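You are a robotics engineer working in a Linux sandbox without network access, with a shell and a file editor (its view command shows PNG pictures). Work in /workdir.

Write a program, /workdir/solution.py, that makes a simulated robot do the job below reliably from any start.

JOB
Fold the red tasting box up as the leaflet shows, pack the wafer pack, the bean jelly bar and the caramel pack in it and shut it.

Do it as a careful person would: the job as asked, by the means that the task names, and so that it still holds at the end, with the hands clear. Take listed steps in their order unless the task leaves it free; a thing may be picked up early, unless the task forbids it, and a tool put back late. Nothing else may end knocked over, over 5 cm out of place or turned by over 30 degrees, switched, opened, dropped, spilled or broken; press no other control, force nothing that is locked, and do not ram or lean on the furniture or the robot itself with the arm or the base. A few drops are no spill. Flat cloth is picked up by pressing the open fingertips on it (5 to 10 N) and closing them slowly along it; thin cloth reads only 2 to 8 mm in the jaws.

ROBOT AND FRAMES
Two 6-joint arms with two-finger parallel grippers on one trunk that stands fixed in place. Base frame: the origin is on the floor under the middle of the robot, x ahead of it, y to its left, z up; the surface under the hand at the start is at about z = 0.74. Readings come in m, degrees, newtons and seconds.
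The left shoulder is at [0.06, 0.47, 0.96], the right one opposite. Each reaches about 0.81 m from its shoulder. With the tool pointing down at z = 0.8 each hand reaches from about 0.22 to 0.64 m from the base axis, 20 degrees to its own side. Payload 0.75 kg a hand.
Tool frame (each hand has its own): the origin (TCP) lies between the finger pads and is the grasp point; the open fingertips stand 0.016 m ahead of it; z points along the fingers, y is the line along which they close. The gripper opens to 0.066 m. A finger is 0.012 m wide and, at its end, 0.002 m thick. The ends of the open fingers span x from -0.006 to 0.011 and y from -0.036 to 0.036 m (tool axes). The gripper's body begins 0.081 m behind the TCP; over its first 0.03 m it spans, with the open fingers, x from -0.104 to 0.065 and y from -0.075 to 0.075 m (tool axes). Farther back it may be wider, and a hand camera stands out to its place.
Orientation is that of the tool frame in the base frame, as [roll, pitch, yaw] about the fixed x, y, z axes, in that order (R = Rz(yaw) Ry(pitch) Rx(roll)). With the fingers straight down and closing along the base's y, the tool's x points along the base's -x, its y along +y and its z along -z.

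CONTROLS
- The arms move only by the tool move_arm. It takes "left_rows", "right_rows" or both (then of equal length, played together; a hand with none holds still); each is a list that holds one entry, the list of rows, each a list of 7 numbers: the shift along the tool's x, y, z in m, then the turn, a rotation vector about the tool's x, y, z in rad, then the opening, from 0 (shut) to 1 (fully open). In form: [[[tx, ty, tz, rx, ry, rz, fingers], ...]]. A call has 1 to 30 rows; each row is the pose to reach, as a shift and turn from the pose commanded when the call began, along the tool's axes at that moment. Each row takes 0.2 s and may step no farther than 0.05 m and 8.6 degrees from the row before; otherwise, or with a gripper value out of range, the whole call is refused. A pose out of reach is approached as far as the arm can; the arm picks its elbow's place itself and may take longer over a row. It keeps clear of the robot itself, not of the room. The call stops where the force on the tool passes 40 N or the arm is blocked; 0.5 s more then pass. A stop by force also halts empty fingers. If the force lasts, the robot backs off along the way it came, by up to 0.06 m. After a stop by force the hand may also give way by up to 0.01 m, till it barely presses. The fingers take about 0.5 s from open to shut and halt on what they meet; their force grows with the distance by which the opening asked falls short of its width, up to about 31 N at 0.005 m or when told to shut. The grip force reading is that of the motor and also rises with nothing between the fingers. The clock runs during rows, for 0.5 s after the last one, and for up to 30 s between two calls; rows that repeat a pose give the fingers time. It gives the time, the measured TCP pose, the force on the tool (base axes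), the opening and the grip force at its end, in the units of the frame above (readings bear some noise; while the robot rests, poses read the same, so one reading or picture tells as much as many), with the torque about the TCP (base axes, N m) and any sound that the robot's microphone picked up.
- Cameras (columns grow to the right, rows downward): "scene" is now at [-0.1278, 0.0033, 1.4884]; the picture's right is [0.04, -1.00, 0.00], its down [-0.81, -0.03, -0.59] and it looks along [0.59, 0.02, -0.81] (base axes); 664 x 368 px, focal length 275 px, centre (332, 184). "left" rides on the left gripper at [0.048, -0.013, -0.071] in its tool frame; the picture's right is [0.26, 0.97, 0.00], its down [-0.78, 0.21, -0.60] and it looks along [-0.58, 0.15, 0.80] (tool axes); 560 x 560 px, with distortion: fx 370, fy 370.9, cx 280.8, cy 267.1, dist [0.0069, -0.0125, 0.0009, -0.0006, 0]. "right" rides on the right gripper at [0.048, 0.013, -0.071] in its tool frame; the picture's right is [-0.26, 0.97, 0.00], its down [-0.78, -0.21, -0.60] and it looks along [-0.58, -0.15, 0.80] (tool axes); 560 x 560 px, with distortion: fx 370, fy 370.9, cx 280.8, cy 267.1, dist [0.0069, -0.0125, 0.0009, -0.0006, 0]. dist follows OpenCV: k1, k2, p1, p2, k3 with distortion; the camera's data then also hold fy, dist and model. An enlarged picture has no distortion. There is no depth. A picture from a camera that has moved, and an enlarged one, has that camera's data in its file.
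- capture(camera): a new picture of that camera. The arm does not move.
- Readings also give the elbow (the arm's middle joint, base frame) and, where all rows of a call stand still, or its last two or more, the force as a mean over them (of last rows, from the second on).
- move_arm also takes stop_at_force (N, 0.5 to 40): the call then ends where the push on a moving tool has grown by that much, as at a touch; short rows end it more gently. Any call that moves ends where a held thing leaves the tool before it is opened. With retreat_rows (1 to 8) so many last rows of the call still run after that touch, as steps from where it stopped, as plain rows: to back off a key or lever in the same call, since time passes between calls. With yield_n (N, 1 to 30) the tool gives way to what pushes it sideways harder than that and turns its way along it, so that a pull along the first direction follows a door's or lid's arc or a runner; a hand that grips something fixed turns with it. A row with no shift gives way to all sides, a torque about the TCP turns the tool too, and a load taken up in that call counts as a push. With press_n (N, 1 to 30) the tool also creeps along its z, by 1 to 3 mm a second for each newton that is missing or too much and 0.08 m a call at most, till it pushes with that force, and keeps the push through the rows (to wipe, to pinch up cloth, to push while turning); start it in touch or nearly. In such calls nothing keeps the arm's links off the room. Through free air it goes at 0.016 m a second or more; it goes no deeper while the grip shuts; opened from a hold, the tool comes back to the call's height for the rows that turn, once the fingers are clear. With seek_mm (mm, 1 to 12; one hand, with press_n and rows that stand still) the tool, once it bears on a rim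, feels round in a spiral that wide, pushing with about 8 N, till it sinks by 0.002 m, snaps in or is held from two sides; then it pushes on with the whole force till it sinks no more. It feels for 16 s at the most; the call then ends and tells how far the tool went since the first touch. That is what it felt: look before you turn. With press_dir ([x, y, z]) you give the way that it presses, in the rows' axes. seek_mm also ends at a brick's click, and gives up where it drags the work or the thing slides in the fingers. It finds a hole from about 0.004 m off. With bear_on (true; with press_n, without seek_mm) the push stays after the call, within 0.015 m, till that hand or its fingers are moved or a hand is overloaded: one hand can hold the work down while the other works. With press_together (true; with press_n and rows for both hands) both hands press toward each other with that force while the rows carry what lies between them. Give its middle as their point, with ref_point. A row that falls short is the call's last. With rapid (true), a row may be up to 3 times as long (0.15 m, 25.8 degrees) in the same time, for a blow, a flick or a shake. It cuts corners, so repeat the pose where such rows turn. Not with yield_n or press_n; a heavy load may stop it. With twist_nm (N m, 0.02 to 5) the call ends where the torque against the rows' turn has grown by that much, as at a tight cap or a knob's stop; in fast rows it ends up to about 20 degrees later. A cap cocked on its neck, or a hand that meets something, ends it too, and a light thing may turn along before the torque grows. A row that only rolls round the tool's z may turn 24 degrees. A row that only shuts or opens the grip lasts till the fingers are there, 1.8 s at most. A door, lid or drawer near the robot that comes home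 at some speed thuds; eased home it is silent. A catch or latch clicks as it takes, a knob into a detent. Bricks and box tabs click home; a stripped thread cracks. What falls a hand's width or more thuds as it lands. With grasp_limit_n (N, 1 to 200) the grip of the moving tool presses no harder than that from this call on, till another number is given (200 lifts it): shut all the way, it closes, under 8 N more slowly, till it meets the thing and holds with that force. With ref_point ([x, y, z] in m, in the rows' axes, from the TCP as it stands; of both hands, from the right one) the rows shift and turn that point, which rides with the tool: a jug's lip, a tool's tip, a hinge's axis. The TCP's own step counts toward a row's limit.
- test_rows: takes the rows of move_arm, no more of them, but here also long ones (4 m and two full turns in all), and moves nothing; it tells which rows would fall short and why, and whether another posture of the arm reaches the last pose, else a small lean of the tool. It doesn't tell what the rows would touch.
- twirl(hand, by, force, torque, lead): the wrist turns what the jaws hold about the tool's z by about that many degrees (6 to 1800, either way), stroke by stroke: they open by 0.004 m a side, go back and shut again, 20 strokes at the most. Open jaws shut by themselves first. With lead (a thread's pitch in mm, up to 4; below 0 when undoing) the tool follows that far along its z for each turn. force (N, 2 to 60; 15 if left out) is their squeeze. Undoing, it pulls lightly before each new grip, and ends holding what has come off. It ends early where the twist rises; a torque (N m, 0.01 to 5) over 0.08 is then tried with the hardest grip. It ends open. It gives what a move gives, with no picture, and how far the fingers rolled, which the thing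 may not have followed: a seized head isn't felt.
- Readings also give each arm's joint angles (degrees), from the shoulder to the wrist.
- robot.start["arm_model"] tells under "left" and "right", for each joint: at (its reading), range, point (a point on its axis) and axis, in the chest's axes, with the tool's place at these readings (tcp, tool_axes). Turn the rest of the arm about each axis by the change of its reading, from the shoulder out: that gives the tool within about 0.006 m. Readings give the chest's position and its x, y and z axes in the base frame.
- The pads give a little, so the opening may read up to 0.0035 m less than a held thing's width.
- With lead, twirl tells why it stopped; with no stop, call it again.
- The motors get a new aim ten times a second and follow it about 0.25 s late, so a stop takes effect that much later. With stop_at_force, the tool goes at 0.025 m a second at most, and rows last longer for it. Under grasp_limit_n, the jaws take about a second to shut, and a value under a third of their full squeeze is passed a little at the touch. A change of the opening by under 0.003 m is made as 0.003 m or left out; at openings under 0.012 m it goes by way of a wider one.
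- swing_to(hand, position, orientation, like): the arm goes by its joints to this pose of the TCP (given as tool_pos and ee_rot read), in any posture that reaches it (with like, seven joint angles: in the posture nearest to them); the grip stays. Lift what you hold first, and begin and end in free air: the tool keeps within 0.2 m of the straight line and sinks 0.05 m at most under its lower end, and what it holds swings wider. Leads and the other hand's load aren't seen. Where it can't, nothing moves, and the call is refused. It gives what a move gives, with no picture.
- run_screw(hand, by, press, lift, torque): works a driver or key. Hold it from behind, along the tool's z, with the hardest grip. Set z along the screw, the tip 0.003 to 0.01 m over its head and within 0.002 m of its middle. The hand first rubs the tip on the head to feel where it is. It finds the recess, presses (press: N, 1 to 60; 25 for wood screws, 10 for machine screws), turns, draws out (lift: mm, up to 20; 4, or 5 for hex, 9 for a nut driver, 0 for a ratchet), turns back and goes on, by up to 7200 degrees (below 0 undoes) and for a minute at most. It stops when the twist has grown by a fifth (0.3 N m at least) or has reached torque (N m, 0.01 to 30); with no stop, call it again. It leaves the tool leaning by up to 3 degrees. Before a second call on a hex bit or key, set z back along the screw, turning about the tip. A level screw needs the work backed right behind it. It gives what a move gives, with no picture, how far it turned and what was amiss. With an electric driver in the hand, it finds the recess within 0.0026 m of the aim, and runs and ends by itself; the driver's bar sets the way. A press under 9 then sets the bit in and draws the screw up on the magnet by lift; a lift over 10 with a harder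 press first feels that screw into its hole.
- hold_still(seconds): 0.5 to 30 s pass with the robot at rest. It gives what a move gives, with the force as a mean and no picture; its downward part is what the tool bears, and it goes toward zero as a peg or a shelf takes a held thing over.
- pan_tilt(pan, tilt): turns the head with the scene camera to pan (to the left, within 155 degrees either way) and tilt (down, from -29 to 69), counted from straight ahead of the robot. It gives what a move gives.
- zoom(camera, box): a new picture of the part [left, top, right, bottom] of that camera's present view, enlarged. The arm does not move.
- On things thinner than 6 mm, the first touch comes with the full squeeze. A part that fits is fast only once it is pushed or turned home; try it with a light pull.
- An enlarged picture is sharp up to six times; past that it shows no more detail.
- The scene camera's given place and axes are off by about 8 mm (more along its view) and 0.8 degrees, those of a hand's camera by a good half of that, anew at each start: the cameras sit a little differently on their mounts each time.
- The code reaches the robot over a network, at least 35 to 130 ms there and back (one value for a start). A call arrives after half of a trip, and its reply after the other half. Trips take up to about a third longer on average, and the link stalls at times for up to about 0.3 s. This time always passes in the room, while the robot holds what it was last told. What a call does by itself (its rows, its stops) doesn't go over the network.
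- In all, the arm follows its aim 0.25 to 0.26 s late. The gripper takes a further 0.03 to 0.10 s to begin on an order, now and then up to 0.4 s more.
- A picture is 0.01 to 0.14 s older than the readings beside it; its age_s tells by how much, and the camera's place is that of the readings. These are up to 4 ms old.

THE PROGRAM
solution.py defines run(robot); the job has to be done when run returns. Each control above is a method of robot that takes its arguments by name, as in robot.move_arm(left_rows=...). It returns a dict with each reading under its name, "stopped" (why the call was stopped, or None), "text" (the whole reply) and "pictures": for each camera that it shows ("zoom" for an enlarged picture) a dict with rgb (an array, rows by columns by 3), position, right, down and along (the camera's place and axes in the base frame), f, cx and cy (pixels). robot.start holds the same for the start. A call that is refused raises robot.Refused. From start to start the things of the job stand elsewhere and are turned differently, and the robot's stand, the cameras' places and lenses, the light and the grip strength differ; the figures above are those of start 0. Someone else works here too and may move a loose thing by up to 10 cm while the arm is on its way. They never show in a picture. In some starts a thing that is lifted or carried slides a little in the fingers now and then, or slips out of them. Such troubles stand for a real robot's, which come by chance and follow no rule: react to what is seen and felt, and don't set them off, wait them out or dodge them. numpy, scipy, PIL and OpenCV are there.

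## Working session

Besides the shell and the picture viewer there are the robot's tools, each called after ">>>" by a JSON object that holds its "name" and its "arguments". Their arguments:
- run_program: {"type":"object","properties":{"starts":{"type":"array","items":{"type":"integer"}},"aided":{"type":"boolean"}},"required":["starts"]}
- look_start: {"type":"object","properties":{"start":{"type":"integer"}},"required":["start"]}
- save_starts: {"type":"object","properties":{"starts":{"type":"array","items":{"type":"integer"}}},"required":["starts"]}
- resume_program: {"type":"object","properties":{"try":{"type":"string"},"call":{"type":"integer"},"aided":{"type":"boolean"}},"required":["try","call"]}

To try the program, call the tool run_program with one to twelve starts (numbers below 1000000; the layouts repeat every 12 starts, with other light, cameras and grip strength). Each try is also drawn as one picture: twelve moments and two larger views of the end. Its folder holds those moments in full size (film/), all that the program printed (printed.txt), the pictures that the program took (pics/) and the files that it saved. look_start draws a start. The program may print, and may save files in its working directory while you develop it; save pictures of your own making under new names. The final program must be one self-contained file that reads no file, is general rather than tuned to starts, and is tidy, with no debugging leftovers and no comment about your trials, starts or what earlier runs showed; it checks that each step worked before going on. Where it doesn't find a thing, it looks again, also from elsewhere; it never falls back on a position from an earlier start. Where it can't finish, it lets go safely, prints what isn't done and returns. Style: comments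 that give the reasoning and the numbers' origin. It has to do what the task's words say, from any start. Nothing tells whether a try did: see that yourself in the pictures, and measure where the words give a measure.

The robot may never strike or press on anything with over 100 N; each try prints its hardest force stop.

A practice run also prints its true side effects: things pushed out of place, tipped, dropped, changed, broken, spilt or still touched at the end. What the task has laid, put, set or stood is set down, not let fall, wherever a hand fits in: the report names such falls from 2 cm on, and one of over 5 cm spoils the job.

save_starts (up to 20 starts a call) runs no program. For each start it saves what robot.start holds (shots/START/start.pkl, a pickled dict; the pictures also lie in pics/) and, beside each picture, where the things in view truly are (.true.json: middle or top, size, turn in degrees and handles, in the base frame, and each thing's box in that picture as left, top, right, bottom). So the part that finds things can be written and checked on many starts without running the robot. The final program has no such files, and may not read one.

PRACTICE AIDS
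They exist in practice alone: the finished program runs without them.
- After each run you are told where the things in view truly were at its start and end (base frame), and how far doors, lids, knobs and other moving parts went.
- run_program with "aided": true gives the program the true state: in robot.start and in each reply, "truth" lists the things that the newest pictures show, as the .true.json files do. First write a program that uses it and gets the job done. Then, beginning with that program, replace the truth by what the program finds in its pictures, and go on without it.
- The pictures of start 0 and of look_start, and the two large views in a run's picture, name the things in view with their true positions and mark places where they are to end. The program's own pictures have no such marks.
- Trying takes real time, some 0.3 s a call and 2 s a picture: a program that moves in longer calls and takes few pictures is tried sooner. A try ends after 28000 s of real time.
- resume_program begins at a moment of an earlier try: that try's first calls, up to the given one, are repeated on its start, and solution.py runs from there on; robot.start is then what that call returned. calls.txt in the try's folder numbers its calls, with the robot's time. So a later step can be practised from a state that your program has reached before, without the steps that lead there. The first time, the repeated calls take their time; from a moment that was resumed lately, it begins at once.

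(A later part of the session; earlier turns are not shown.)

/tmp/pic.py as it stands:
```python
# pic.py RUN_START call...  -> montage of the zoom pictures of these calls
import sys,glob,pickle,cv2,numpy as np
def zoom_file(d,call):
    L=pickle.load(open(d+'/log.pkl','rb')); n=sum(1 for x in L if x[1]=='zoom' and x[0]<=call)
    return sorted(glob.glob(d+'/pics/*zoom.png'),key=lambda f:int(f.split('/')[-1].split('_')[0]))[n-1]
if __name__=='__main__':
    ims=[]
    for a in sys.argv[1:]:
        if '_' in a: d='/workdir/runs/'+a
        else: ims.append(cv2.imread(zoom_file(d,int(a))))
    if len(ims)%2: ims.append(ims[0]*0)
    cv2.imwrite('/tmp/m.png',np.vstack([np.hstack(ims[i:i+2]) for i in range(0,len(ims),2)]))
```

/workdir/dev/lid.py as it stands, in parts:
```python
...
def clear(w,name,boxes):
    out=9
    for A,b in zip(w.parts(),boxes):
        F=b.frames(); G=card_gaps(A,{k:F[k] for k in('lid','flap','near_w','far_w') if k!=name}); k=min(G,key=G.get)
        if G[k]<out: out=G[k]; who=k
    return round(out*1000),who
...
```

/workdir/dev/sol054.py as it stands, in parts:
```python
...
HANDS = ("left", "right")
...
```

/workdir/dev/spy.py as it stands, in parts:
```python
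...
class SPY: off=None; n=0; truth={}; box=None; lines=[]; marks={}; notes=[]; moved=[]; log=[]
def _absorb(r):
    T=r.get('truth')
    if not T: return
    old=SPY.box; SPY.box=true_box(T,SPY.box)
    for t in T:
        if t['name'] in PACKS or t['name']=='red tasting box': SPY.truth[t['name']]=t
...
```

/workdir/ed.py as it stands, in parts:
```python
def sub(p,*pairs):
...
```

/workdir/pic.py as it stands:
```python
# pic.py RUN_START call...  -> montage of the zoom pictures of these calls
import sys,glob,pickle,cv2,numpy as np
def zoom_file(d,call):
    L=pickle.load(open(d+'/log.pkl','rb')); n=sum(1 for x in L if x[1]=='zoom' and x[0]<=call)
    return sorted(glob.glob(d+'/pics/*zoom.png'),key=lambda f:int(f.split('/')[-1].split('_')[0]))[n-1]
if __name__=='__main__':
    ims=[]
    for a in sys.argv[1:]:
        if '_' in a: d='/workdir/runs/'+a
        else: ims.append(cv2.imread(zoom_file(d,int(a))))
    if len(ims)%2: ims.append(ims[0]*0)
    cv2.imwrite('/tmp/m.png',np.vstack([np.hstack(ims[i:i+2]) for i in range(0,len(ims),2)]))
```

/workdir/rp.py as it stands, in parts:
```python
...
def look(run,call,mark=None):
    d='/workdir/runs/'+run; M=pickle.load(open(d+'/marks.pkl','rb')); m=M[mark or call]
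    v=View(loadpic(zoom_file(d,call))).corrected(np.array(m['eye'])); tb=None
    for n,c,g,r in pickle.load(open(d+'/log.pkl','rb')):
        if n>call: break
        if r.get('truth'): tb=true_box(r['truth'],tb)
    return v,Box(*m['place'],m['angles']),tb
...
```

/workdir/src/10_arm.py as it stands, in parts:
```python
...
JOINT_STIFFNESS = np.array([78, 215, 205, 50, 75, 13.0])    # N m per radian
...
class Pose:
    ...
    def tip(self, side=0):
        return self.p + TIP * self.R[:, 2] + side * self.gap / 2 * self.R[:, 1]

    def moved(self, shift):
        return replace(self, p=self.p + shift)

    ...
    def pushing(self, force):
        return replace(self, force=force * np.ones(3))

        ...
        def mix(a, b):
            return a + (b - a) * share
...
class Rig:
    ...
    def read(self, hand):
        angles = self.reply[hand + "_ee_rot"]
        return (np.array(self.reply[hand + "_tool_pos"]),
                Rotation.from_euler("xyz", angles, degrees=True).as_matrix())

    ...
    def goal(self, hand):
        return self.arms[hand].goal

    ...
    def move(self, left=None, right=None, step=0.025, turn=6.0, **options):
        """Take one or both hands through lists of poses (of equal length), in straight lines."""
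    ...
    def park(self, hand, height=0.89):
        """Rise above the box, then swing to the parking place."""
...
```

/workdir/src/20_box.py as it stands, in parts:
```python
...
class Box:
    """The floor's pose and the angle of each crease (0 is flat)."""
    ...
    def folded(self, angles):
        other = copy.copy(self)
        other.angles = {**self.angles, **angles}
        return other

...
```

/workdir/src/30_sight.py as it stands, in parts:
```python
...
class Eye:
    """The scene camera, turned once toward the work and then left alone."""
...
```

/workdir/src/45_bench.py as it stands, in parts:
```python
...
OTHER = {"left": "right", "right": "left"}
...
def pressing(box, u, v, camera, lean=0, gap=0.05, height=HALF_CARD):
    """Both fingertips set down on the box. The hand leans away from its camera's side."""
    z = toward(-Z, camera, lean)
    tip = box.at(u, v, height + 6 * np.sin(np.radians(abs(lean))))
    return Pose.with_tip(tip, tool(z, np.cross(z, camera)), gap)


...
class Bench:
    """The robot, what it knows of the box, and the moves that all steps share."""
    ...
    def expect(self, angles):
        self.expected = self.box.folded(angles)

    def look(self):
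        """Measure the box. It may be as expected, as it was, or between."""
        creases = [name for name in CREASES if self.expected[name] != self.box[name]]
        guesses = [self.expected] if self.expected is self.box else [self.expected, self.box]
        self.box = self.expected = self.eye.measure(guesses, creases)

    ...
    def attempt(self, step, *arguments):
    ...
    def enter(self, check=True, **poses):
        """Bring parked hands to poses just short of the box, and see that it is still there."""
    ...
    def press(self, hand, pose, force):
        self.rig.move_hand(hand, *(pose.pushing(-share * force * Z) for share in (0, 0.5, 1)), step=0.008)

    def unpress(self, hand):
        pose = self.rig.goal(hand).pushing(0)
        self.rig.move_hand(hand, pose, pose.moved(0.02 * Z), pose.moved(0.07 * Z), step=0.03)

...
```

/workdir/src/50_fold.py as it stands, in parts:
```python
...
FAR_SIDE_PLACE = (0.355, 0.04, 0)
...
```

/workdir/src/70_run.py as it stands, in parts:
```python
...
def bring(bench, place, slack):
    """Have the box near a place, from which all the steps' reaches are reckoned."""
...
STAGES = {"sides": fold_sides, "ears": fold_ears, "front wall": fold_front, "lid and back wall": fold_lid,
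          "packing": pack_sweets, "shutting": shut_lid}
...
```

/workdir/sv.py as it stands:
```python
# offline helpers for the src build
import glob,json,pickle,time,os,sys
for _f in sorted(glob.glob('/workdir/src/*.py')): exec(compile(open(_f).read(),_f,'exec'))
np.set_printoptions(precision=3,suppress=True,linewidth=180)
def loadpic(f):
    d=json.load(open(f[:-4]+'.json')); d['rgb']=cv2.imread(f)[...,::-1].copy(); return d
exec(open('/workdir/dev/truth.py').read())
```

```bash
cd /workdir && cat > tab.py <<'E'
import sys,re,glob
for d in sorted(sum([glob.glob(f'runs/{a}*') for a in sys.argv[1:]],[])):
    L=open(d+'/log.txt').read().split('\n'); blocks=[]; 
    for l in L:
        if l.startswith('== '): blocks.append([l])
        elif blocks: blocks[-1].append(l)
    for b in blocks:
        if 'far side' not in b[0] or not any('wait<prise' in l for l in b): continue
        rows=[]
        for l in b:
            if 'wait<prise' in l: break
            if 'send<braced' in l: rows.append(l)
        pl=[list(map(float,re.search(r'\| (-?\d+),(-?\d+),(-?[\d.]+)',l).groups())) for l in rows]
        s=f"{d[5:]} d({pl[-1][0]-pl[0][0]:.0f},{pl[-1][1]-pl[0][1]:.0f},{pl[-1][2]-pl[0][2]:.1f})"
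        for l in rows:
            m=re.search(r'L e(\S+) w\S+ g(\S+)',l); F=re.search(r' F=(-?\d+)',l)
            s+=f" [{m[1]} g{m[2]}{' F'+F[1] if F else ''}]"
        print(s[:190])
E
python3 tab.py 054 | head -14; python3 tab.py 055 | awk 'NR%3==0'; cat dry2.py | head -60
```

```text
054_start0 d(-2,1,0.7) [-2,1,1 g6.6] [-3,3,-6 g7.5] [-3,3,-5 g7.7 F1] [-3,3,-5 g7.5] [-3,3,-4 g7.9 F3] [-3,3,-5 g8.0 F4] [-3,4,-4 g7.8 F6] [-3,4,-4 g7.4 F8] [-3,4,-4 g8.0 F10] [-2,4,-4 g8.1 
054_start0 d(-2,2,1.1) [-2,2,1 g7.2] [-3,4,-4 g8.0 F3] [-3,5,-5 g7.6] [-3,5,-4 g7.8 F6] [-3,5,-3 g8.4 F8] [-3,5,-3 g7.7 F10] [-3,5,-4 g8.1 F12] [-3,5,-3 g7.8 F14] [-3,5,-3 g8.3 F16] [-3,5,-4
054_start1 d(-2,1,0.9) [-2,2,-1 g6.1] [-5,4,-8 g8.3] [-5,5,-8 g8.3] [-5,4,-6 g8.2 F4] [-4,4,-7 g8.4 F5] [-4,5,-7 g8.2 F6] [-4,5,-7 g8.5 F8] [-4,4,-6 g8.2 F10] [-4,4,-6 g8.5 F14] [-4,4,-7 g8.
054_start5 d(4,0,1.2) [-2,1,-1 g7.8] [-4,5,-6 g7.5 F1] [-4,5,-8 g7.5] [-5,5,-5 g7.4 F4] [-5,5,-7 g7.5 F5] [-5,5,-5 g6.8 F7] [-4,5,-6 g8.1 F9] [-4,5,-5 g7.9 F12] [-4,5,-7 g7.9 F12] [-63,-39,-
054_start5 d(4,-1,1.3) [-2,2,0 g8.4] [-3,4,-5 g7.7 F2] [-4,5,-5 g8.1 F5] [-4,6,-6 g7.7 F6] [-4,5,-6 g7.0 F7] [-4,5,-6 g7.6 F9] [-4,5,-6 g7.7 F11] [-63,-38,-13 g0.1 F0]
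054_start5 d(-11,-4,0.2) [-2,2,0 g6.2] [-4,4,-7 g7.7] [-5,4,-7 g8.0] [-6,3,-5 g7.7 F3] [-6,3,-7 g7.7] [-6,2,-6 g7.3 F4] [-7,2,-6 g8.1 F6] [-7,2,-6 g8.1 F8] [-8,1,-6 g8.5 F9] [-9,0,-5 g7.6 F1
054_start5 d(8,-2,0.5) [-2,2,-1 g6.8] [-2,2,-5 g7.8 F3] [-3,4,-7 g7.4 F4] [-3,4,-7 g7.5 F5] [-3,3,-7 g7.7 F6] [-3,3,-6 g8.0 F8] [-3,3,-6 g7.9 F10] [-3,3,-7 g7.7 F11] [-61,-40,-12 g0.0 F0]
054_start5 d(5,-2,0.9) [-3,2,-1 g7.7] [-3,4,-5 g7.9 F3] [-4,4,-7 g7.2 F4] [-4,4,-6 g7.8 F6] [-4,5,-6 g7.6 F8] [-4,5,-6 g7.8 F10] [-4,5,-6 g7.8 F12] [-4,4,-6 g8.2 F14] [-65,-39,-14 g0.0 F0]
054_start5 d(-2,1,1.2) [-2,2,0 g8.4] [-4,5,-5 g7.6 F3] [-4,5,-7 g7.4] [-4,5,-6 g7.1 F4] [-4,5,-6 g7.7 F5] [-4,5,-5 g7.3 F8] [-4,5,-6 g7.5 F9] [-4,5,-5 g7.3 F12] [-4,5,-3 g8.1 F17] [-4,5,-4 g
054_start7 d(-4,1,0.6) [-1,0,0 g5.1] [-3,2,-6 g8.0] [-3,2,-6 g8.6] [-3,3,-6 g8.6] [-3,3,-4 g7.7 F4] [-3,3,-7 g8.7] [-4,2,-5 g7.2 F5] [-4,1,-6 g8.3 F6] [-4,1,-4 g7.8 F9] [-4,1,-5 g8.7 F11] [-
054_start7 d(-2,1,1.3) [-1,1,1 g6.5] [-3,4,-4 g7.4 F3] [-4,5,-6 g7.9] [-4,6,-4 g7.0 F5] [-4,6,-5 g7.5] [-4,6,-5 g6.7 F6] [-4,6,-4 g7.7 F8] [-4,6,-4 g7.7 F11] [-3,6,-6 g7.8] [-4,5,-4 g7.0 F13
054_start7 d(-2,1,0.9) [-1,1,0 g6.8] [-2,3,-1 g8.4 F8] [-2,4,-5 g8.3] [-2,4,-5 g7.8] [-2,4,-5 g7.2 F10] [-2,4,-5 g7.3] [-2,4,-4 g7.5 F12] [-2,4,-4 g7.4 F13] [-1,4,-4 g7.0 F14] [-1,4,-4 g7.5 
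055_start0 d(-1,3,1.8) [-2,0,1 g5.5] [-4,7,-10 g8.4 F4] [-5,7,-9 g8.2] [-4,7,-7 g7.9 F6] [-57,-37,-7 g0.0 F1]
055_start0 d(-2,2,1.5) [-2,0,1 g6.5] [-4,6,-7 g7.1 F8] [-4,6,-7 g7.2 F8] [-4,6,-5 g7.0 F10] [-4,6,-6 g7.5] [-4,6,-4 g8.2 F12]
055_start0 d(-3,2,2.0) [-2,1,1 g6.1] [-5,8,-8 g8.3 F6] [-18,0,-9 g0.1 F0]
055_start0 d(-2,2,1.7) [-2,0,1 g6.5] [-4,6,-7 g7.5 F6] [-49,-26,-10 g0.0 F0]
055_start1 d(-3,3,1.5) [-2,0,-1 g7.7] [-4,6,-9 g7.6 F9] [-5,6,-8 g7.9] [-5,6,-8 g7.4] [-5,6,-7 g7.1 F11] [-5,6,-5 g7.3 F14]
055_start2 d(-2,2,1.4) [-1,0,1 g5.2] [-4,5,-9 g8.6 F6] [-4,5,-9 g8.3] [-4,5,-7 g7.2 F8] [-4,5,-6 g7.6 F9] [-3,5,-5 g6.8 F10]
055_start2 d(-1,2,1.2) [0,1,1 g5.4] [-3,6,-9 g9.0 F6] [-4,6,-9 g7.8] [-4,6,-8 g8.0] [-3,6,-7 g6.5 F8] [-3,6,-7 g7.2 F8]
055_start2 d(-3,1,1.7) [-2,1,1 g5.8] [-5,6,-8 g8.5 F6] [-5,6,-8 g8.6] [-58,-37,-7 g0.0 F1]
055_start2 d(-3,2,1.3) [-1,1,1 g6.1] [-4,6,-8 g7.9 F7] [-4,6,-8 g8.0] [-4,6,-7 g7.8 F8] [-4,6,-6 g8.2 F9] [-4,6,-6 g6.9 F10]
055_start4 d(-2,2,1.6) [-2,0,1 g8.8] [-14,2,-10 g0.0]
055_start4 d(-1,2,1.1) [-3,0,1 g6.8] [-4,5,-8 g7.4 F6] [-48,-26,-11 g0.0 F0]
055_start4 d(-2,2,1.6) [-3,1,0 g7.9] [-19,0,-11 g1.8]
055_start4 d(-1,3,1.7) [-2,0,0 g5.6] [-5,7,-9 g9.2 F6] [-5,7,-8 g7.9] [-35,-17,-8 g0.0 F1]
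055_start5 d(-3,2,1.8) [-2,0,0 g6.7] [-5,6,-9 g8.4 F7] [-5,6,-9 g7.5] [-5,6,-9 g7.4] [-5,6,-6 g5.7 F10] [-5,6,-5 g8.0 F13]
055_start5 d(-2,2,1.4) [-2,1,0 g8.3] [-3,6,-8 g7.5 F8] [-4,6,-7 g7.3] [-4,6,-7 g7.8] [-4,6,-7 g7.4] [-4,6,-6 g7.2 F11]
055_start5 d(-3,3,1.7) [-2,0,0 g8.3] [-4,6,-7 g8.2 F9] [-4,6,-7 g8.2] [-4,6,-7 g7.1] [-4,6,-6 g7.5 F11] [-5,6,-5 g7.4 F13]
055_start5 d(-3,2,1.4) [-1,1,0 g7.1] [-3,5,-8 g8.2 F8] [-3,5,-8 g7.1] [-3,5,-7 g7.6 F9] [-4,5,-6 g6.9 F11] [-4,5,-4 g7.5 F14]
# kinematic dry run of src with clearance check: python3 dry2.py [START] [dx dy dyaw]
exec(open('/workdir/sv.py').read())
T2=0.0015; _F=FINGER; exec(open('/workdir/dev/hull.py').read().replace('FINGER','HFINGER'))
start=int(sys.argv[1]) if len(sys.argv)>1 else 5; off=np.array([*map(float,sys.argv[2:5])] or [0,0,0])*[MM,MM,1]
THINGS=json.load(open(f'/workdir/shots/{start}/pics/000_scene.true.json'))['things']
class Mock:
    class Refused(Exception): pass
    def __init__(s):
        s.start=pickle.load(open(f'/workdir/shots/{start}/start.pkl','rb')); s.r=dict(s.start); s.cmd={}; s.q={}; s.calls=0; s.rows=0
    def put(s,h,p,R,g=None,jump=True):
        q=inverse(h,p,R); assert q is not None,(h,p)
        if jump and np.abs(q-s.q[h]).max()>0.4: BAD.setdefault('JUMP '+h,(np.degrees(s.q[h]).round(),np.degrees(q).round()))
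        s.cmd[h]=(p,R); s.q[h]=q; Q.setdefault(h,[]).append(np.degrees(q)); p,R=forward(h,q+sag(h,q))[:2]
        s.r[h+'_tool_pos']=list(p); s.r[h+'_ee_rot']=list(Rotation.from_matrix(R).as_euler('xyz',degrees=True))
        if g is not None: s.r[h+'_grip_width']=max(g*0.066,HELD[0]); s.r[h+'_gripper_force']=7
    def out(s): s.calls+=1; s.r['stopped']=None; s.r['text']=''; s.r['heard']='click'; return dict(s.r)
    def swing_to(s,hand,position,orientation,like):
        s.put(hand,np.array(position),Rotation.from_euler('xyz',orientation,degrees=True).as_matrix(),jump=False); return s.out()
    def move_arm(s,**k):
        for h in HANDS:
            if h+'_rows' in k:
                p0,R0=s.cmd[h]; last=np.zeros(3); lr=np.eye(3); assert len(k[h+'_rows'][0])<=30; s.rows+=len(k[h+'_rows'][0])
                for r in k[h+'_rows'][0]:
                    r=np.array(r); M=rotation(r[3:6])
                    assert np.linalg.norm(r[:3]-last)<=0.05,'step'; assert np.degrees(np.linalg.norm(rotation_vector(lr.T@M)))<=8.6,'turn'
                    last,lr=r[:3],M; s.put(h,p0+R0@r[:3],R0@M,r[6])
        return s.out()
    def __getattr__(s,n): return lambda **k: s.out()
BAD={}; Q={}; HELD=[0.002]; DONE=set()
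class FakeEye:
    box_view=pack_view=None
    def measure(s,guesses,creases):
        g=guesses[0]
        for pl in(NEAR_SIDE_PLACE,FAR_SIDE_PLACE,WORK_PLACE):
            if np.allclose(g.place,pl): return Box(*(g.place+off),g.angles)
        return g
    def has_moved(s,*a): return False
    def find_pack(s,name,*a):
        t=[t for t in THINGS if t['name']==name][0]; DONE.add(name); HELD[0]=PACKS[name][0][1]*MM
        return Pack(np.array([*t['centre'][:2],TABLE]),t['yaw'],np.array(PACKS[name][0])*MM)
def is_packed(b,name): return name in DONE
def set_up(rig):
    global B
    for h in HANDS: rig.park(h)
    B=Bench(rig,FakeEye(),true_box(THINGS)); return B
_aim=Arm.aim
def aim(a,pose):
    q=_aim(a,pose); R=forward(a.hand,a.q)[1]; lean=np.degrees(np.linalg.norm(rotation_vector(R.T@pose.R)))
    if lean>0.7: BAD['lean '+a.hand[0]]=max(BAD.get('lean '+a.hand[0],0),round(lean))
    if 'B' in globals() and a.hand==LAST[0]:
        A={h:hand_parts(*forward(h,x.q)[:2],max(x.goal.gap,0.004)) for h,x in B.rig.arms.items()}
        v={'hands':hands_gap(*A.values())}
        for h in HANDS:
            if B.rig.is_parked(h): continue
            v['table '+h[0]],v['plate '+h[0]]=room_gap(A[h])
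            F={k:f for k,f in B.box.frames().items() if f[0][2,2]<0.97 and abs(B.box.angles.get(k,0)-B.expected.angles.get(k,0))<5}
            if STEP[0] not in('fold_lid_parts','shut','raise_back'):
                for (part,n),g in card_gaps(A[h],F).items(): v[f'{h[0]}.{part[:1] if part[0]=="f" else part}:{SHORT[n]}']=min(g+0.003,v.get(f'{h[0]}.{part[:1]}:{SHORT[n]}',1))
        for kk,x in v.items():
            if x<(0.015 if kk=='hands' else 0.006): BAD[kk]=min(BAD.get(kk,99),round(x*1000))
```

```bash
cd /workdir && sed -n 60,100p dry2.py; cat sv.py ed.py; cat dev/truth.py; python3 dry2.py 5 | head -14
```

```text
            if x<(0.015 if kk=='hands' else 0.006): BAD[kk]=min(BAD.get(kk,99),round(x*1000))
    return q
Rig.pose=lambda r,h: r.goal(h).moved(-0.003*Z)
LAST=[None]; SAID=set(); STEP=['']
Arm.aim=aim
_plan=Rig.plan
def plan(r,paths,*a):
    LAST[0]=list(paths)[-1]; c=_plan(r,paths,*a)
    for row in c:
        P={h:x.command for h,x in r.arms.items()}; P.update(zip(paths,row)); A={h:hand_parts(p.p,p.R,p.gap) for h,p in P.items()}
        for kk,x,lim in [('CMD',hands_gap(*A.values()),0.008)]+[('CMDplate',room_gap(A[h])[1],0.02) for h in paths]:
            if x<lim: BAD[kk]=min(BAD.get(kk,99),round(x*1000))
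    return c
Rig.plan=plan
_att=Bench.attempt
def att(b,step,*a):
    BAD.clear(); Q.clear(); HELD[0]=0.002; STEP[0]=step.__name__; _att(b,step,*a)
    lim=' '.join(f'{h[0]}J{j+1}={x:.0f}' for h in Q for j in range(6) for x in(np.min(Q[h],0)[j],np.max(Q[h],0)[j]) if min(x-np.degrees(JOINT_LOW[j]),np.degrees(JOINT_HIGH[j])-x)<(12 if j>2 else -1))
    line=' '.join(map(str,(step.__name__,*a,{k:v for k,v in BAD.items() if '.f:' not in k or v<-4},lim)))
    if line not in SAID and not line.endswith('{} '): SAID.add(line); print(line[:200])
Bench.attempt=att
m=Mock(); run(m); print('calls',m.calls,'rows',m.rows)
# offline helpers for the src build
import glob,json,pickle,time,os,sys
for _f in sorted(glob.glob('/workdir/src/*.py')): exec(compile(open(_f).read(),_f,'exec'))
np.set_printoptions(precision=3,suppress=True,linewidth=180)
def loadpic(f):
    d=json.load(open(f[:-4]+'.json')); d['rgb']=cv2.imread(f)[...,::-1].copy(); return d
exec(open('/workdir/dev/truth.py').read())
def sub(p,*pairs):
    p=p if '/' in p else __import__('glob').glob('/workdir/src/'+p+'*')[0]; s=open(p).read()
    for a,b in zip(pairs[::2],pairs[1::2]):
        if isinstance(a,tuple):
            i=s.index(a[0]); j=s.index(a[1],i) if a[1] else len(s); s=s[:i]+b+s[j:]
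        else:
            assert a in s,(p,a); s=s.replace(a,b)
    open(p,'w').write(s)
_TRUE={'left side':'near side','right side':'far side','left back ear':'near back ear','right back ear':'far back ear','left front ear':'near front ear','right front ear':'far front ear','front wall':'front','wall top':'rim','inner wall':'inner','back wall':'back','lid':'lid','left lid wing':'near wing','right lid wing':'far wing','lid flap':'flap'}
_MID={'near side':(-91.5,0),'far side':(91.5,0),'near back ear':(-116.8,78.2),'far back ear':(116.8,78.2),'near front ear':(-116.8,-78.2),'far front ear':(116.8,-78.2),'front':(0,-81.5),'rim':(0,-130.6),'inner':(0,-137.5),'back':(0,81.5),'lid':(0,130.6),'near wing':(-87.1,207.4),'far wing':(87.1,207.4),'flap':(0,283.6)}
SHORT=dict(zip(CREASES,'N F nb fb nf ff fr rim in bk lid nw fw fl'.split()))
def true_box(truth,old=None):
    b=Box(0,0,0,old.angles if old else None); piv={}
    for t in truth:
        n=_TRUE.get(t['name'][16:])
        if n: b.angles[n]=t['now']; piv[n]=t['pivot']
    if len(piv)<3: return Box(*old.place,b.angles) if old else None
    A=np.array([b.at(*_MID[n],0,n)[:2] for n in piv]); B=np.array([v[:2] for v in piv.values()]); a=A-A.mean(0); c=B-B.mean(0)
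    th=np.degrees(np.arctan2((a[:,0]*c[:,1]-a[:,1]*c[:,0]).sum(),(a*c).sum()))
    return Box(*(B.mean(0)-turned(Z,th)[:2,:2]@A.mean(0)),th,b.angles)
def brief(b,other=None,tol=1.5):
    x,y,w=b.place
    return f'{x*1000:.0f},{y*1000:.0f},{w:.1f} '+' '.join(f'{SHORT[n]}={a:.0f}' for n,a in b.angles.items() if abs(a-(other[n] if other else 0))>tol)
fold_ear near back ear {'CMDplate': 18, 'hands': 11} lJ6=-160
fold_ear near front ear {} rJ6=165
overbend_wing near wing {'CMDplate': 16} 
raise_back {} lJ5=118 lJ6=167
put_in caramel pack {'lean l': 5} 
The box is folded, packed and shut.
calls 336 rows 1684
```

```bash
cd /workdir && cp -r src src.bak055 && python3 - <<'E'
from ed import sub
sub('10','''    The force acts at the tip of the finger on the tool's +y or -y side, or midway (side 0).
    """''','''    The force acts at the tip of the finger on the tool's +y or -y side, or midway (side 0).
    The twist is about the vertical, in N m.
    """''',
'''    force: np.ndarray = field(default_factory=lambda: np.zeros(3))
''','''    force: np.ndarray = field(default_factory=lambda: np.zeros(3))
    twist: float = 0
''',
'''    def pushing(self, force):
        return replace(self, force=force * np.ones(3))''','''    def pushing(self, force, twist=0):
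        return replace(self, force=force * np.ones(3), twist=twist)''',
'''mix(self.force, end.force))''','''mix(self.force, end.force), mix(self.twist, end.twist))''',
'''load = np.cross(axes, tip - points) @ pose.force / JOINT_STIFFNESS''','''load = (np.cross(axes, tip - points) @ pose.force + axes[:, 2] * pose.twist) / JOINT_STIFFNESS''')
sub('45',('''        holder = self.rig.goal(OTHER[hand])
        counter''','''        self.rig.move(**{hand: path, OTHER'''),'''        holder = self.rig.goal(OTHER[hand])
        counter = [holder.pushing(holder.force * Z - VAR["share"] * pose.force * (X + Y),
                                  -VAR["twist"] * np.cross(pose.tip(pose.side) - holder.tip(), pose.force)[2])
                   for pose in path]
''')
sub('50','push, square, share, goal = 16, 3.5, 0, 0.75','push, square, share, goal = VAR["push"], VAR["square"], 0, 0.75',
'''v - s * (offset if box[side] < 20 else 50), -camera, 33, 0.04)''','''v - s * (VAR.get("offset", offset) if box[side] < 20 else 50), -camera, 33, VAR["gap"])''')
sub('00','HANDS = ("left", "right")\n','HANDS = ("left", "right")\nVAR = dict(share=0.42, twist=0, push=16, square=3.5, gap=0.04)\n')
E
for v in 'share=.6,twist=.7,gap=.055' 'share=.75,twist=1,gap=.055' 'share=.6,twist=.7,gap=.04,offset=15' 'share=.6,twist=.7,gap=.04,offset=0'; do sed "s/^m=Mock()/VAR.update(dict($v)); m=Mock()/" dry2.py > /tmp/d.py; echo $v; python3 /tmp/d.py 5 | grep -E "side|front " | head -5; done
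```

```text
share=.6,twist=.7,gap=.055
fold_side far side {'CMD': 7} 
fold_ear near front ear {} rJ6=165
share=.75,twist=1,gap=.055
fold_side far side {'CMD': 6} 
fold_ear near front ear {} rJ6=165
share=.6,twist=.7,gap=.04,offset=15
fold_side far side {'CMD': 2} 
fold_ear near front ear {} rJ6=165
share=.6,twist=.7,gap=.04,offset=0
fold_side near side {'CMD': -1} 
fold_side near side {'CMD': -4} 
fold_side far side {'CMD': -11} 
fold_side far side {'CMD': 7} 
fold_ear near front ear {} rJ6=165
```

```bash
cd /workdir && cat > mkcal.py <<'E'
# table of stored calibrations for experiments that skip calibrating
import pickle,glob,json
T={}
for d in sorted(glob.glob('runs/055_start*')):
    M=pickle.load(open(d+'/marks.pkl','rb')); n=min(M); st=int(d.split('start')[1]); T[st]=M[n]
open('dev/cal.py','w').write('CAL='+repr(T)+'''
def set_up(rig):
    _absorb(rig.robot.start)
    k=min(CAL,key=lambda s:np.linalg.norm((np.array(CAL[s]['place'])-SPY.box.place)*[1,1,0.002])); C=CAL[k]
    for h in HANDS: rig.park(h)
    for h in HANDS: rig.arms[h].errors=np.array(C['errors'][h])
    eye=Eye(rig); eye.error=np.array(C['eye'])
    b=Bench(rig,eye,Box(*C['place'])); b.look(); return b
''')
E
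python3 mkcal.py; cat > dev/x1.py <<'E'
BASE=dict(VAR)
TRIALS=[dict(share=.6,twist=.7,gap=.055),dict(share=.6,twist=.7,gap=.055,push=14),dict(share=.6,twist=.7,gap=.055,square=5.5),
        dict(share=.75,twist=1,gap=.055,square=4.5),dict(share=.6,twist=1.3,gap=.055,square=4.5),dict(share=.6,twist=.7,gap=.04,offset=15,square=4.5)]
def flatten(bench):
    p=pressing(bench.box,132,30,-bench.box.R[:,1],15,0.02); bench.enter(left=p.moved(0.03*Z)); bench.press('left',p,6); bench.unpress('left')
def trials(bench):
    for t in TRIALS:
        VAR.clear(); VAR.update(BASE); VAR.update(t)
        bring(bench,FAR_SIDE_PLACE,0.014)
        bench.attempt(fold_side,'far side')
        if bench.box['far side']>2:
            bench.expect({'far side':0}); bench.attempt(flatten)
        bench.box=bench.expected=bench.box.folded({'far side':0})
STAGES.clear(); STAGES['trials']=trials
def note(*a): SPY.lines.append('## '+' '.join(map(str,a)))
E
./mk2 cal.py x1.py
```

```text
1840 lines
```

>>> {"name": "run_program", "arguments": {"starts": [5,0,2,4], "aided": true}}

```text
start 5: the program ran to its end; ended at 300 s after 187 calls; force stops 0; side effects: none; picture: runs/056_start5/film.png
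truly, at the start (base frame, m): red tasting box middle [0.399, 0.015, 0.741], turned -6.0 degrees; wafer pack middle [0.604, -0.246, 0.75], turned 32.0 degrees; red tasting box inside top [0.399, 0.017, 0.743], turned -6.0 degrees; bean jelly bar middle [0.367, -0.227, 0.75], turned -24.0 degrees; caramel pack middle [0.348, 0.454, 0.749], turned -6.0 degrees; red tasting box inner wall middle [0.383, -0.146, 0.741], turned to 0.0 degrees (shut 90.0, open 0.0); red tasting box wall top middle [0.385, -0.118, 0.741], turned to -0.0 degrees (shut 90.0, open 0.0); red tasting box front wall middle [0.388, -0.091, 0.741], turned to -0.0 degrees (shut 90.0, open 0.0); red tasting box left front ear middle [0.273, -0.08, 0.741], turned to -0.0 degrees (shut 90.0, open 0.0); red tasting box right front ear middle [0.504, -0.104, 0.741], turned to -0.0 degrees (shut 90.0, open 0.0); red tasting box left back ear middle [0.295, 0.132, 0.741], turned to 0.0 degrees (shut 90.0, open 0.0); red tasting box back wall middle [0.41, 0.121, 0.741], turned to -0.0 degrees (shut 90.0, open 0.0); red tasting box left lid wing middle [0.316, 0.235, 0.741], turned to 0.0 degrees (shut 90.0, open 0.0); red tasting box lid middle [0.421, 0.221, 0.741], turned to 0.0 degrees (shut 90.0, open 0.0); red tasting box left side middle [0.284, 0.027, 0.741], turned to 0.0 degrees (shut 90.0, open 0.0); red tasting box right side middle [0.515, 0.003, 0.741], turned to 0.0 degrees (shut 90.0, open 0.0)
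truly, at the end (base frame, m): red tasting box middle [0.351, 0.03, 0.742], turned 2.0 degrees; wafer pack middle [0.604, -0.246, 0.75], turned 32.0 degrees; red tasting box inside top [0.351, 0.032, 0.743], turned 2.0 degrees; bean jelly bar middle [0.367, -0.227, 0.75], turned -24.0 degrees; caramel pack middle [0.348, 0.454, 0.749], turned -6.0 degrees; short divider middle [0.307, -0.47, 0.762], turned -90.0 degrees; short divider middle [0.343, -0.47, 0.762], turned -90.0 degrees; short divider middle [0.379, -0.47, 0.762], turned -90.0 degrees; short divider stand middle [0.343, -0.47, 0.748], turned -90.0 degrees; red tasting box lid flap middle [0.339, 0.334, 0.742], turned to 0.1 degrees (shut 90.0, open 0.0); clear cover middle [0.52, -0.47, 0.775], turned -90.0 degrees; red tasting box lid middle [0.343, 0.237, 0.741], turned to 0.0 degrees (shut 90.0, open 0.0); red tasting box left lid wing middle [0.237, 0.236, 0.742], turned to 0.2 degrees (shut 90.0, open 0.0); red tasting box right lid wing middle [0.449, 0.244, 0.742], turned to 0.9 degrees (shut 90.0, open 0.0); long divider middle [0.317, -0.76, 0.762], turned -90.0 degrees; long divider middle [0.353, -0.76, 0.762], turned -90.0 degrees
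truly, parts that move: red tasting box inner wall turns from 90 (shut) to 0 (open) degrees: 0 at the start, 0 to 0.3 on the way, 0 at the end; red tasting box wall top turns from 90 (shut) to 0 (open) degrees: -0 at the start, -0.2 to -0 on the way, -0 at the end; red tasting box front wall turns from 90 (shut) to 0 (open) degrees: -0 at the start, -0 to 0.5 on the way, 0 at the end; red tasting box left front ear turns from 90 (shut) to 0 (open) degrees: -0 at the start, -0 to 0.4 on the way, 0.4 at the end; red tasting box right front ear turns from 90 (shut) to 0 (open) degrees: -0 at the start, -0 to 0.4 on the way, 0.2 at the end; red tasting box left back ear turns from 90 (shut) to 0 (open) degrees: 0 at the start, 0 to 0.5 on the way, 0.4 at the end; red tasting box back wall turns from 90 (shut) to 0 (open) degrees: -0 at the start, -0 to 2.2 on the way, -0 at the end; red tasting box left lid wing turns from 90 (shut) to 0 (open) degrees: 0 at the start, 0 to 0.2 on the way, 0.2 at the end
The box is folded, packed and shut.

start 0: the program ran to its end; ended at 285 s after 177 calls; force stops 2, the hardest at 40 N; side effects: none; picture: runs/056_start0/film.png
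truly, at the start (base frame, m): red tasting box middle [0.473, -0.003, 0.741], turned 2.0 degrees; wafer pack middle [0.492, -0.274, 0.75], turned -8.0 degrees; red tasting box inside top [0.473, -0.001, 0.743], turned 2.0 degrees; bean jelly bar middle [0.348, -0.263, 0.75], turned 17.0 degrees; caramel pack middle [0.549, 0.433, 0.749], turned -29.0 degrees; red tasting box left lid wing middle [0.36, 0.204, 0.741], turned to 0.0 degrees (shut 90.0, open 0.0); red tasting box left back ear middle [0.353, 0.099, 0.741], turned to 0.0 degrees (shut 90.0, open 0.0); red tasting box lid middle [0.466, 0.204, 0.741], turned to 0.0 degrees (shut 90.0, open 0.0); red tasting box back wall middle [0.469, 0.103, 0.741], turned to -0.0 degrees (shut 90.0, open 0.0); red tasting box lid flap middle [0.463, 0.3, 0.741], turned to 0.0 degrees (shut 90.0, open 0.0); red tasting box left side middle [0.356, -0.007, 0.741], turned to 0.0 degrees (shut 90.0, open 0.0); red tasting box right lid wing middle [0.572, 0.21, 0.741], turned to 0.0 degrees (shut 90.0, open 0.0); red tasting box right back ear middle [0.585, 0.106, 0.741], turned to 0.0 degrees (shut 90.0, open 0.0); red tasting box left front ear middle [0.36, -0.114, 0.741], turned to -0.0 degrees (shut 90.0, open 0.0); red tasting box right side middle [0.589, 0.0, 0.741], turned to 0.0 degrees (shut 90.0, open 0.0); red tasting box inner wall middle [0.478, -0.165, 0.741], turned to 0.0 degrees (shut 90.0, open 0.0)
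truly, at the end (base frame, m): red tasting box middle [0.362, 0.037, 0.742], turned 1.0 degrees; wafer pack middle [0.492, -0.274, 0.75], turned -8.0 degrees; red tasting box inside top [0.362, 0.039, 0.743], turned 1.0 degrees; bean jelly bar middle [0.348, -0.263, 0.75], turned 17.0 degrees; caramel pack middle [0.549, 0.433, 0.749], turned -29.0 degrees; short divider middle [0.307, -0.47, 0.762], turned -90.0 degrees; short divider middle [0.343, -0.47, 0.762], turned -90.0 degrees; short divider middle [0.379, -0.47, 0.762], turned -90.0 degrees; short divider stand middle [0.343, -0.47, 0.748], turned -90.0 degrees; red tasting box lid flap middle [0.355, 0.341, 0.742], turned to 0.2 degrees (shut 90.0, open 0.0); clear cover middle [0.52, -0.47, 0.775], turned -90.0 degrees; red tasting box left lid wing middle [0.252, 0.245, 0.742], turned to 0.2 degrees (shut 90.0, open 0.0); red tasting box lid middle [0.357, 0.244, 0.741], turned to 0.0 degrees (shut 90.0, open 0.0); red tasting box right lid wing middle [0.463, 0.25, 0.742], turned to 0.9 degrees (shut 90.0, open 0.0); long divider middle [0.317, -0.76, 0.762], turned -90.0 degrees; long divider middle [0.353, -0.76, 0.762], turned -90.0 degrees
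truly, parts that move: red tasting box left lid wing turns from 90 (shut) to 0 (open) degrees: 0 at the start, 0 to 0.2 on the way, 0.2 at the end; red tasting box left back ear turns from 90 (shut) to 0 (open) degrees: 0 at the start, 0 to 0.4 on the way, 0.4 at the end; red tasting box lid turns from 90 (shut) to 0 (open) degrees: 0 at the start, -0.2 to 0.4 on the way, 0 at the end; red tasting box back wall turns from 90 (shut) to 0 (open) degrees: -0 at the start, -0.1 to 2.3 on the way, -0 at the end; red tasting box lid flap turns from 90 (shut) to 0 (open) degrees: 0 at the start, 0 to 0.2 on the way, 0.2 at the end; red tasting box left side turns from 90 (shut) to 0 (open) degrees: 0 at the start, 0 to 0.7 on the way, 0.6 at the end; red tasting box right lid wing turns from 90 (shut) to 0 (open) degrees: 0 at the start, 0 to 0.9 on the way, 0.9 at the end; red tasting box right back ear turns from 90 (shut) to 0 (open) degrees: 0 at the start, 0 to 0.6 on the way, 0.5 at the end
fold_side: stopped in row 2 (right hand): the force on the tool passed its limit at 40 N (the readings are from after the stop); the commanded pose is now the measured one; looking again
fold_side: stopped in row 2 (right hand): the force on the tool passed its limit at 40 N (the readings are from after the stop); the commanded pose is now the measured one; looking again
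The box is folded, packed and shut.

start 2: the program ran to its end; ended at 273 s after 164 calls; force stops 0; side effects: none; picture: runs/056_start2/film.png
truly, at the start (base frame, m): red tasting box middle [0.452, 0.098, 0.741], turned 0.0 degrees; wafer pack middle [0.537, -0.266, 0.75], turned 5.0 degrees; red tasting box inside top [0.452, 0.1, 0.743], turned 0.0 degrees; bean jelly bar middle [0.379, -0.227, 0.75], turned -17.0 degrees; caramel pack middle [0.451, 0.53, 0.749], turned 34.0 degrees; red tasting box left back ear middle [0.336, 0.204, 0.741], turned to 0.0 degrees (shut 90.0, open 0.0); red tasting box left front ear middle [0.336, -0.009, 0.741], turned to -0.0 degrees (shut 90.0, open 0.0); red tasting box inner wall middle [0.452, -0.063, 0.741], turned to 0.0 degrees (shut 90.0, open 0.0); red tasting box back wall middle [0.452, 0.205, 0.741], turned to -0.0 degrees (shut 90.0, open 0.0); red tasting box wall top middle [0.452, -0.036, 0.741], turned to -0.0 degrees (shut 90.0, open 0.0); red tasting box left lid wing middle [0.346, 0.309, 0.741], turned to 0.0 degrees (shut 90.0, open 0.0); red tasting box front wall middle [0.452, -0.008, 0.741], turned to -0.0 degrees (shut 90.0, open 0.0); red tasting box left side middle [0.336, 0.098, 0.741], turned to 0.0 degrees (shut 90.0, open 0.0); red tasting box lid middle [0.451, 0.306, 0.741], turned to 0.0 degrees (shut 90.0, open 0.0); red tasting box right back ear middle [0.568, 0.204, 0.741], turned to 0.0 degrees (shut 90.0, open 0.0); red tasting box lid flap middle [0.451, 0.402, 0.741], turned to 0.0 degrees (shut 90.0, open 0.0)
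truly, at the end (base frame, m): red tasting box middle [0.363, 0.042, 0.742], turned 4.0 degrees; wafer pack middle [0.537, -0.266, 0.75], turned 5.0 degrees; red tasting box inside top [0.363, 0.044, 0.743], turned 4.0 degrees; bean jelly bar middle [0.379, -0.227, 0.75], turned -17.0 degrees; caramel pack middle [0.451, 0.53, 0.749], turned 34.0 degrees; short divider middle [0.307, -0.47, 0.762], turned -90.0 degrees; short divider middle [0.343, -0.47, 0.762], turned -90.0 degrees; short divider middle [0.379, -0.47, 0.762], turned -90.0 degrees; short divider stand middle [0.343, -0.47, 0.748], turned -90.0 degrees; red tasting box lid flap middle [0.341, 0.345, 0.742], turned to 0.1 degrees (shut 90.0, open 0.0); clear cover middle [0.52, -0.47, 0.775], turned -90.0 degrees; red tasting box lid middle [0.348, 0.249, 0.741], turned to 0.0 degrees (shut 90.0, open 0.0); red tasting box left lid wing middle [0.242, 0.244, 0.742], turned to 0.1 degrees (shut 90.0, open 0.0); red tasting box right lid wing middle [0.454, 0.26, 0.742], turned to 0.8 degrees (shut 90.0, open 0.0); long divider middle [0.317, -0.76, 0.762], turned -90.0 degrees; long divider middle [0.353, -0.76, 0.762], turned -90.0 degrees
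truly, parts that move: red tasting box left back ear turns from 90 (shut) to 0 (open) degrees: 0 at the start, 0 to 0.1 on the way, 0.1 at the end; red tasting box left front ear turns from 90 (shut) to 0 (open) degrees: -0 at the start, -0 to 0.2 on the way, 0.2 at the end; red tasting box inner wall turns from 90 (shut) to 0 (open) degrees: 0 at the start, 0 to 0.1 on the way, 0 at the end; red tasting box back wall turns from 90 (shut) to 0 (open) degrees: -0 at the start, -0.1 to 2.5 on the way, -0 at the end; red tasting box wall top turns from 90 (shut) to 0 (open) degrees: -0 at the start, -0.1 to -0 on the way, -0.1 at the end; red tasting box left lid wing turns from 90 (shut) to 0 (open) degrees: 0 at the start, 0 to 0.2 on the way, 0.1 at the end; red tasting box front wall turns from 90 (shut) to 0 (open) degrees: -0 at the start, -0 to 0.1 on the way, 0 at the end; red tasting box left side turns from 90 (shut) to 0 (open) degrees: 0 at the start, 0 to 0.5 on the way, 0.4 at the end
The box is folded, packed and shut.

start 4: the program ran to its end; ended at 283 s after 177 calls; force stops 1, the hardest at 40 N; side effects: none; picture: runs/056_start4/film.png
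truly, at the start (base frame, m): red tasting box middle [0.427, 0.09, 0.741], turned 20.0 degrees; wafer pack middle [0.466, -0.214, 0.75], turned 3.0 degrees; red tasting box inside top [0.426, 0.092, 0.743], turned 20.0 degrees; bean jelly bar middle [0.321, -0.263, 0.75], turned 3.0 degrees; caramel pack middle [0.577, 0.488, 0.749], turned 0.0 degrees; red tasting box left back ear middle [0.282, 0.15, 0.741], turned to 0.0 degrees (shut 90.0, open 0.0); red tasting box back wall middle [0.391, 0.19, 0.741], turned to -0.0 degrees (shut 90.0, open 0.0); red tasting box left side middle [0.318, 0.051, 0.741], turned to 0.0 degrees (shut 90.0, open 0.0); red tasting box left lid wing middle [0.256, 0.252, 0.741], turned to 0.0 degrees (shut 90.0, open 0.0); red tasting box lid middle [0.357, 0.285, 0.741], turned to 0.0 degrees (shut 90.0, open 0.0); red tasting box left front ear middle [0.354, -0.05, 0.741], turned to -0.0 degrees (shut 90.0, open 0.0); red tasting box right back ear middle [0.5, 0.229, 0.741], turned to 0.0 degrees (shut 90.0, open 0.0); red tasting box right lid wing middle [0.455, 0.324, 0.741], turned to 0.0 degrees (shut 90.0, open 0.0); red tasting box lid flap middle [0.324, 0.376, 0.741], turned to 0.0 degrees (shut 90.0, open 0.0); red tasting box right side middle [0.536, 0.129, 0.741], turned to 0.0 degrees (shut 90.0, open 0.0); red tasting box front wall middle [0.463, -0.01, 0.741], turned to -0.0 degrees (shut 90.0, open 0.0)
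truly, at the end (base frame, m): red tasting box middle [0.361, 0.038, 0.741], turned 2.0 degrees; wafer pack middle [0.466, -0.214, 0.75], turned 3.0 degrees; red tasting box inside top [0.361, 0.04, 0.743], turned 2.0 degrees; bean jelly bar middle [0.321, -0.263, 0.75], turned 3.0 degrees; caramel pack middle [0.577, 0.488, 0.749], turned 0.0 degrees; short divider middle [0.307, -0.47, 0.762], turned -90.0 degrees; short divider middle [0.343, -0.47, 0.762], turned -90.0 degrees; short divider middle [0.379, -0.47, 0.762], turned -90.0 degrees; short divider stand middle [0.343, -0.47, 0.748], turned -90.0 degrees; red tasting box lid flap middle [0.35, 0.341, 0.742], turned to 0.2 degrees (shut 90.0, open 0.0); clear cover middle [0.52, -0.47, 0.775], turned -90.0 degrees; red tasting box lid middle [0.353, 0.245, 0.742], turned to -0.0 degrees (shut 90.0, open 0.0); red tasting box left lid wing middle [0.247, 0.244, 0.742], turned to 0.4 degrees (shut 90.0, open 0.0); red tasting box right lid wing middle [0.459, 0.252, 0.742], turned to 0.9 degrees (shut 90.0, open 0.0); long divider middle [0.317, -0.76, 0.762], turned -90.0 degrees; long divider middle [0.353, -0.76, 0.762], turned -90.0 degrees
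truly, parts that move: red tasting box left back ear turns from 90 (shut) to 0 (open) degrees: 0 at the start, 0 to 0.6 on the way, 0.5 at the end; red tasting box back wall turns from 90 (shut) to 0 (open) degrees: -0 at the start, -0 to 2.3 on the way, 0 at the end; red tasting box left side turns from 90 (shut) to 0 (open) degrees: 0 at the start, 0 to 0.2 on the way, 0.2 at the end; red tasting box left lid wing turns from 90 (shut) to 0 (open) degrees: 0 at the start, 0 to 0.4 on the way, 0.4 at the end; red tasting box lid turns from 90 (shut) to 0 (open) degrees: 0 at the start, -0.2 to 0.3 on the way, -0 at the end; red tasting box left front ear turns from 90 (shut) to 0 (open) degrees: -0 at the start, -0 to 0.2 on the way, 0.2 at the end; red tasting box right back ear turns from 90 (shut) to 0 (open) degrees: 0 at the start, 0 to 0.7 on the way, 0.7 at the end; red tasting box right lid wing turns from 90 (shut) to 0 (open) degrees: 0 at the start, 0 to 0.9 on the way, 0.9 at the end
fold_side: stopped in row 2 (right hand): the force on the tool passed its limit at 40 N (the readings are from after the stop); the commanded pose is now the measured one; looking again
The box is folded, packed and shut.
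```

```bash
cd /workdir && python3 tab.py 056 | sed 's/_start//'; grep -h -B3 "passed its limit" runs/056_start0/log.txt | cut -c1-120 | head -5
```

```text
0560 d(-2,1,1.4) [-1,0,1 g6.6] [-3,4,-5 g7.9 F10] [-3,4,-5 g7.5 F11] [-3,4,-5 g7.6 F12] [-3,4,-3 g7.6 F16] [-3,4,-4 g7.8 F17]
0560 d(-2,0,1.3) [-3,1,1 g7.6] [-5,4,-4 g7.6 F16] [-5,4,-4 g7.8 F18] [-5,4,-4 g7.8 F20] [-5,4,-4 g7.4 F22] [-5,4,-3 g7.8 F25]
0560 d(-2,1,0.9) [-3,1,1 g5.8] [-5,3,-3 g8.3 F22] [-5,4,-3 g8.5 F25] [-5,3,-3 g8.1 F28] [-5,3,-3 g8.0 F32]
0560 d(0,1,0.0) [-5,0,1 g6.3] [-6,1,0 g8.1 F29] [-7,0,-1 g7.3 F35]
0562 d(-2,2,1.5) [-1,0,1 g6.6] [-3,5,-7 g9.0 F8] [-3,5,-6 g7.4 F10] [-3,5,-6 g7.7] [-3,5,-6 g7.5] [-3,5,-5 g7.5 F11]
0562 d(-1,2,1.3) [1,0,1 g5.5] [-1,4,-6 g8.8 F9] [-1,4,-6 g9.0] [-1,4,-6 g7.9] [-1,4,-5 g7.9 F12] [-1,4,-4 g7.6 F14]
0562 d(-2,1,1.3) [0,1,1 g5.9] [-3,5,-5 g9.6 F11] [-3,5,-5 g8.8 F12] [-3,5,-5 g8.3 F14] [-3,5,-4 g8.7 F15] [-3,5,-4 g9.1 F17]
0562 d(-1,1,1.1) [-2,1,1 g8.2] [-3,4,-3 g8.1 F17] [-3,4,-3 g8.0 F21] [-2,4,-3 g8.2 F24] [-3,4,-3 g8.2 F27]
0562 d(-1,0,0.4) [-1,0,1 g6.4] [-3,1,-1 g8.7 F25] [-3,1,-2 g7.7 F30]
0562 d(0,0,0.0) [-3,1,1 g6.3] [-5,1,0 g8.2 F30] [-6,1,0 g8.4 F38]
0564 d(2,-1,0.6) [-2,0,0 g7.5] [-39,-19,-11 g0.8]
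0564 d(-2,2,1.5) [-2,0,0 g5.8] [-4,6,-8 g7.5 F8] [-4,5,-7 g7.9 F9] [-4,5,-7 g7.2] [-4,5,-6 g7.0] [-4,6,-4 g7.2 F12]
0564 d(-2,2,1.2) [-3,-1,1 g8.3] [-4,4,-5 g8.6 F11] [-4,3,-5 g8.3 F13] [-4,3,-4 g7.8 F15] [-4,4,-4 g8.5 F18] [-4,3,-4 g8.4 F20]
0564 d(-1,1,0.7) [-3,0,1 g8.2] [-4,2,-3 g8.1 F20] [-4,3,-3 g7.4 F25] [-3,2,-4 g8.2 F28]
0564 d(0,1,0.3) [-3,-1,1 g6.4] [-5,0,0 g7.6 F28] [-6,0,-1 g7.9 F35]
0565 d(12,-7,1.1) [-2,0,0 g7.5] [-4,5,-9 g7.2 F7] [-4,5,-9 g8.2] [-4,5,-7 g6.2 F9] [-6,4,-6 g5.0] [-60,-35,-12 g0.0 F0]
0565 d(-3,2,1.8) [-1,0,0 g5.3] [-4,5,-8 g8.0 F9] [-4,5,-7 g8.3] [-4,5,-7 g7.9] [-4,5,-7 g7.9 F11] [-4,6,-6 g7.4 F12]
0565 d(-3,0,1.4) [-2,1,0 g8.1] [-5,4,-6 g7.7 F11] [-5,4,-6 g7.0 F12] [-5,4,-6 g7.1 F13] [-5,4,-6 g7.3 F14] [-5,4,-5 g7.0 F17]
0565 d(-5,-1,1.5) [-2,1,0 g7.5] [-5,3,-5 g6.9 F16] [-5,3,-6 g7.2 F17] [-6,3,-5 g6.7 F19] [-6,3,-6 g7.7 F20] [-6,3,-6 g7.4 F22]
0565 d(-2,0,0.6) [-2,1,0 g5.5] [-5,2,-4 g8.4 F20] [-5,2,-4 g7.6 F24] [-4,2,-5 g8.0 F26] [-5,2,-4 g8.2 F29]
0565 d(0,0,0.4) [-3,1,0 g7.6] [-5,2,-1 g6.9 F28] [-5,2,-2 g6.6 F35]
29 window<has_moved | 367,36,0.1 
30 send<press R e0,-1,-1 w55.0 g0.1 F28 | 367,36,0.1 
31 send<braced L e-2,0,1 w47.1 g6.5 F23 R e1,-1,-1 w53.9 g0.0 F34 | 367,36,0.1 
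32 send<braced L e-21,-3,-11 w44.7 g0.2 F6 R e5,0,0 w54.8 g0.0 F2 | 367,37,1.4  stopped: stopped in row 2 (right hand): 
--
```

```bash
cd /workdir && cat rp.py; ls runs/055_start5 | head; sed -n 176,178p runs/055_start5/calls.txt | cut -c1-600
```

```text
# replay helpers: view of a look, truth box in the program's frame
exec(open('/workdir/sv.py').read())
from pic import zoom_file
def look(run,call,mark=None):
    d='/workdir/runs/'+run; M=pickle.load(open(d+'/marks.pkl','rb')); m=M[mark or call]
    v=View(loadpic(zoom_file(d,call))).corrected(np.array(m['eye'])); tb=None
    for n,c,g,r in pickle.load(open(d+'/log.pkl','rb')):
        if n>call: break
        if r.get('truth'): tb=true_box(r['truth'],tb)
    return v,Box(*m['place'],m['angles']),tb
def resid(fit,box):
    d=fit.difference(box,0.7); im=np.dstack([1-np.clip(d,0,1),1-np.abs(d),1-np.clip(-d,0,1)])  # red: drawn but not seen
    return (np.clip(im,0,1)*255*(0.8+0.2*fit.weight[...,None])).astype(np.uint8)
PAT=Pattern()
class Replay:
    "plays a run's logged replies back, whatever is asked"
    class Refused(Exception): pass
    def __init__(s,run):
        s.d='/workdir/runs/'+run; s.L=pickle.load(open(s.d+'/log.pkl','rb')); s.i=0
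        s.start=pickle.load(open(f"/workdir/shots/{int(run.split('start')[1])%12}/start.pkl",'rb'))
        s.F=sorted(glob.glob(s.d+'/pics/*.png'),key=lambda f:int(f.split('/')[-1].split('_')[0]))
        s.Z=[f for f in s.F if 'zoom' in f]
    def __getattr__(s,name):
        def f(**k):
            n,c,g,r=s.L[s.i]; s.i+=1; assert c==name,(n,c,name); r=dict(r)
            if name=='zoom': r['pictures']={'zoom':loadpic(s.Z.pop(0))}
            if name=='capture':
                f=[x for x in s.F if x.endswith(k['camera']+'.png') and not x.split('/')[-1].startswith('000')][0]; s.F.remove(f); r['pictures']={k['camera']:loadpic(f)}
            return r
        return f
calls.txt
film
film.png
log.pkl
log.txt
marks.pkl
pics
printed.txt
solution.py
176 257.1 s move_arm
177 258.6 s move_arm
178 259.4 s move_arm
```

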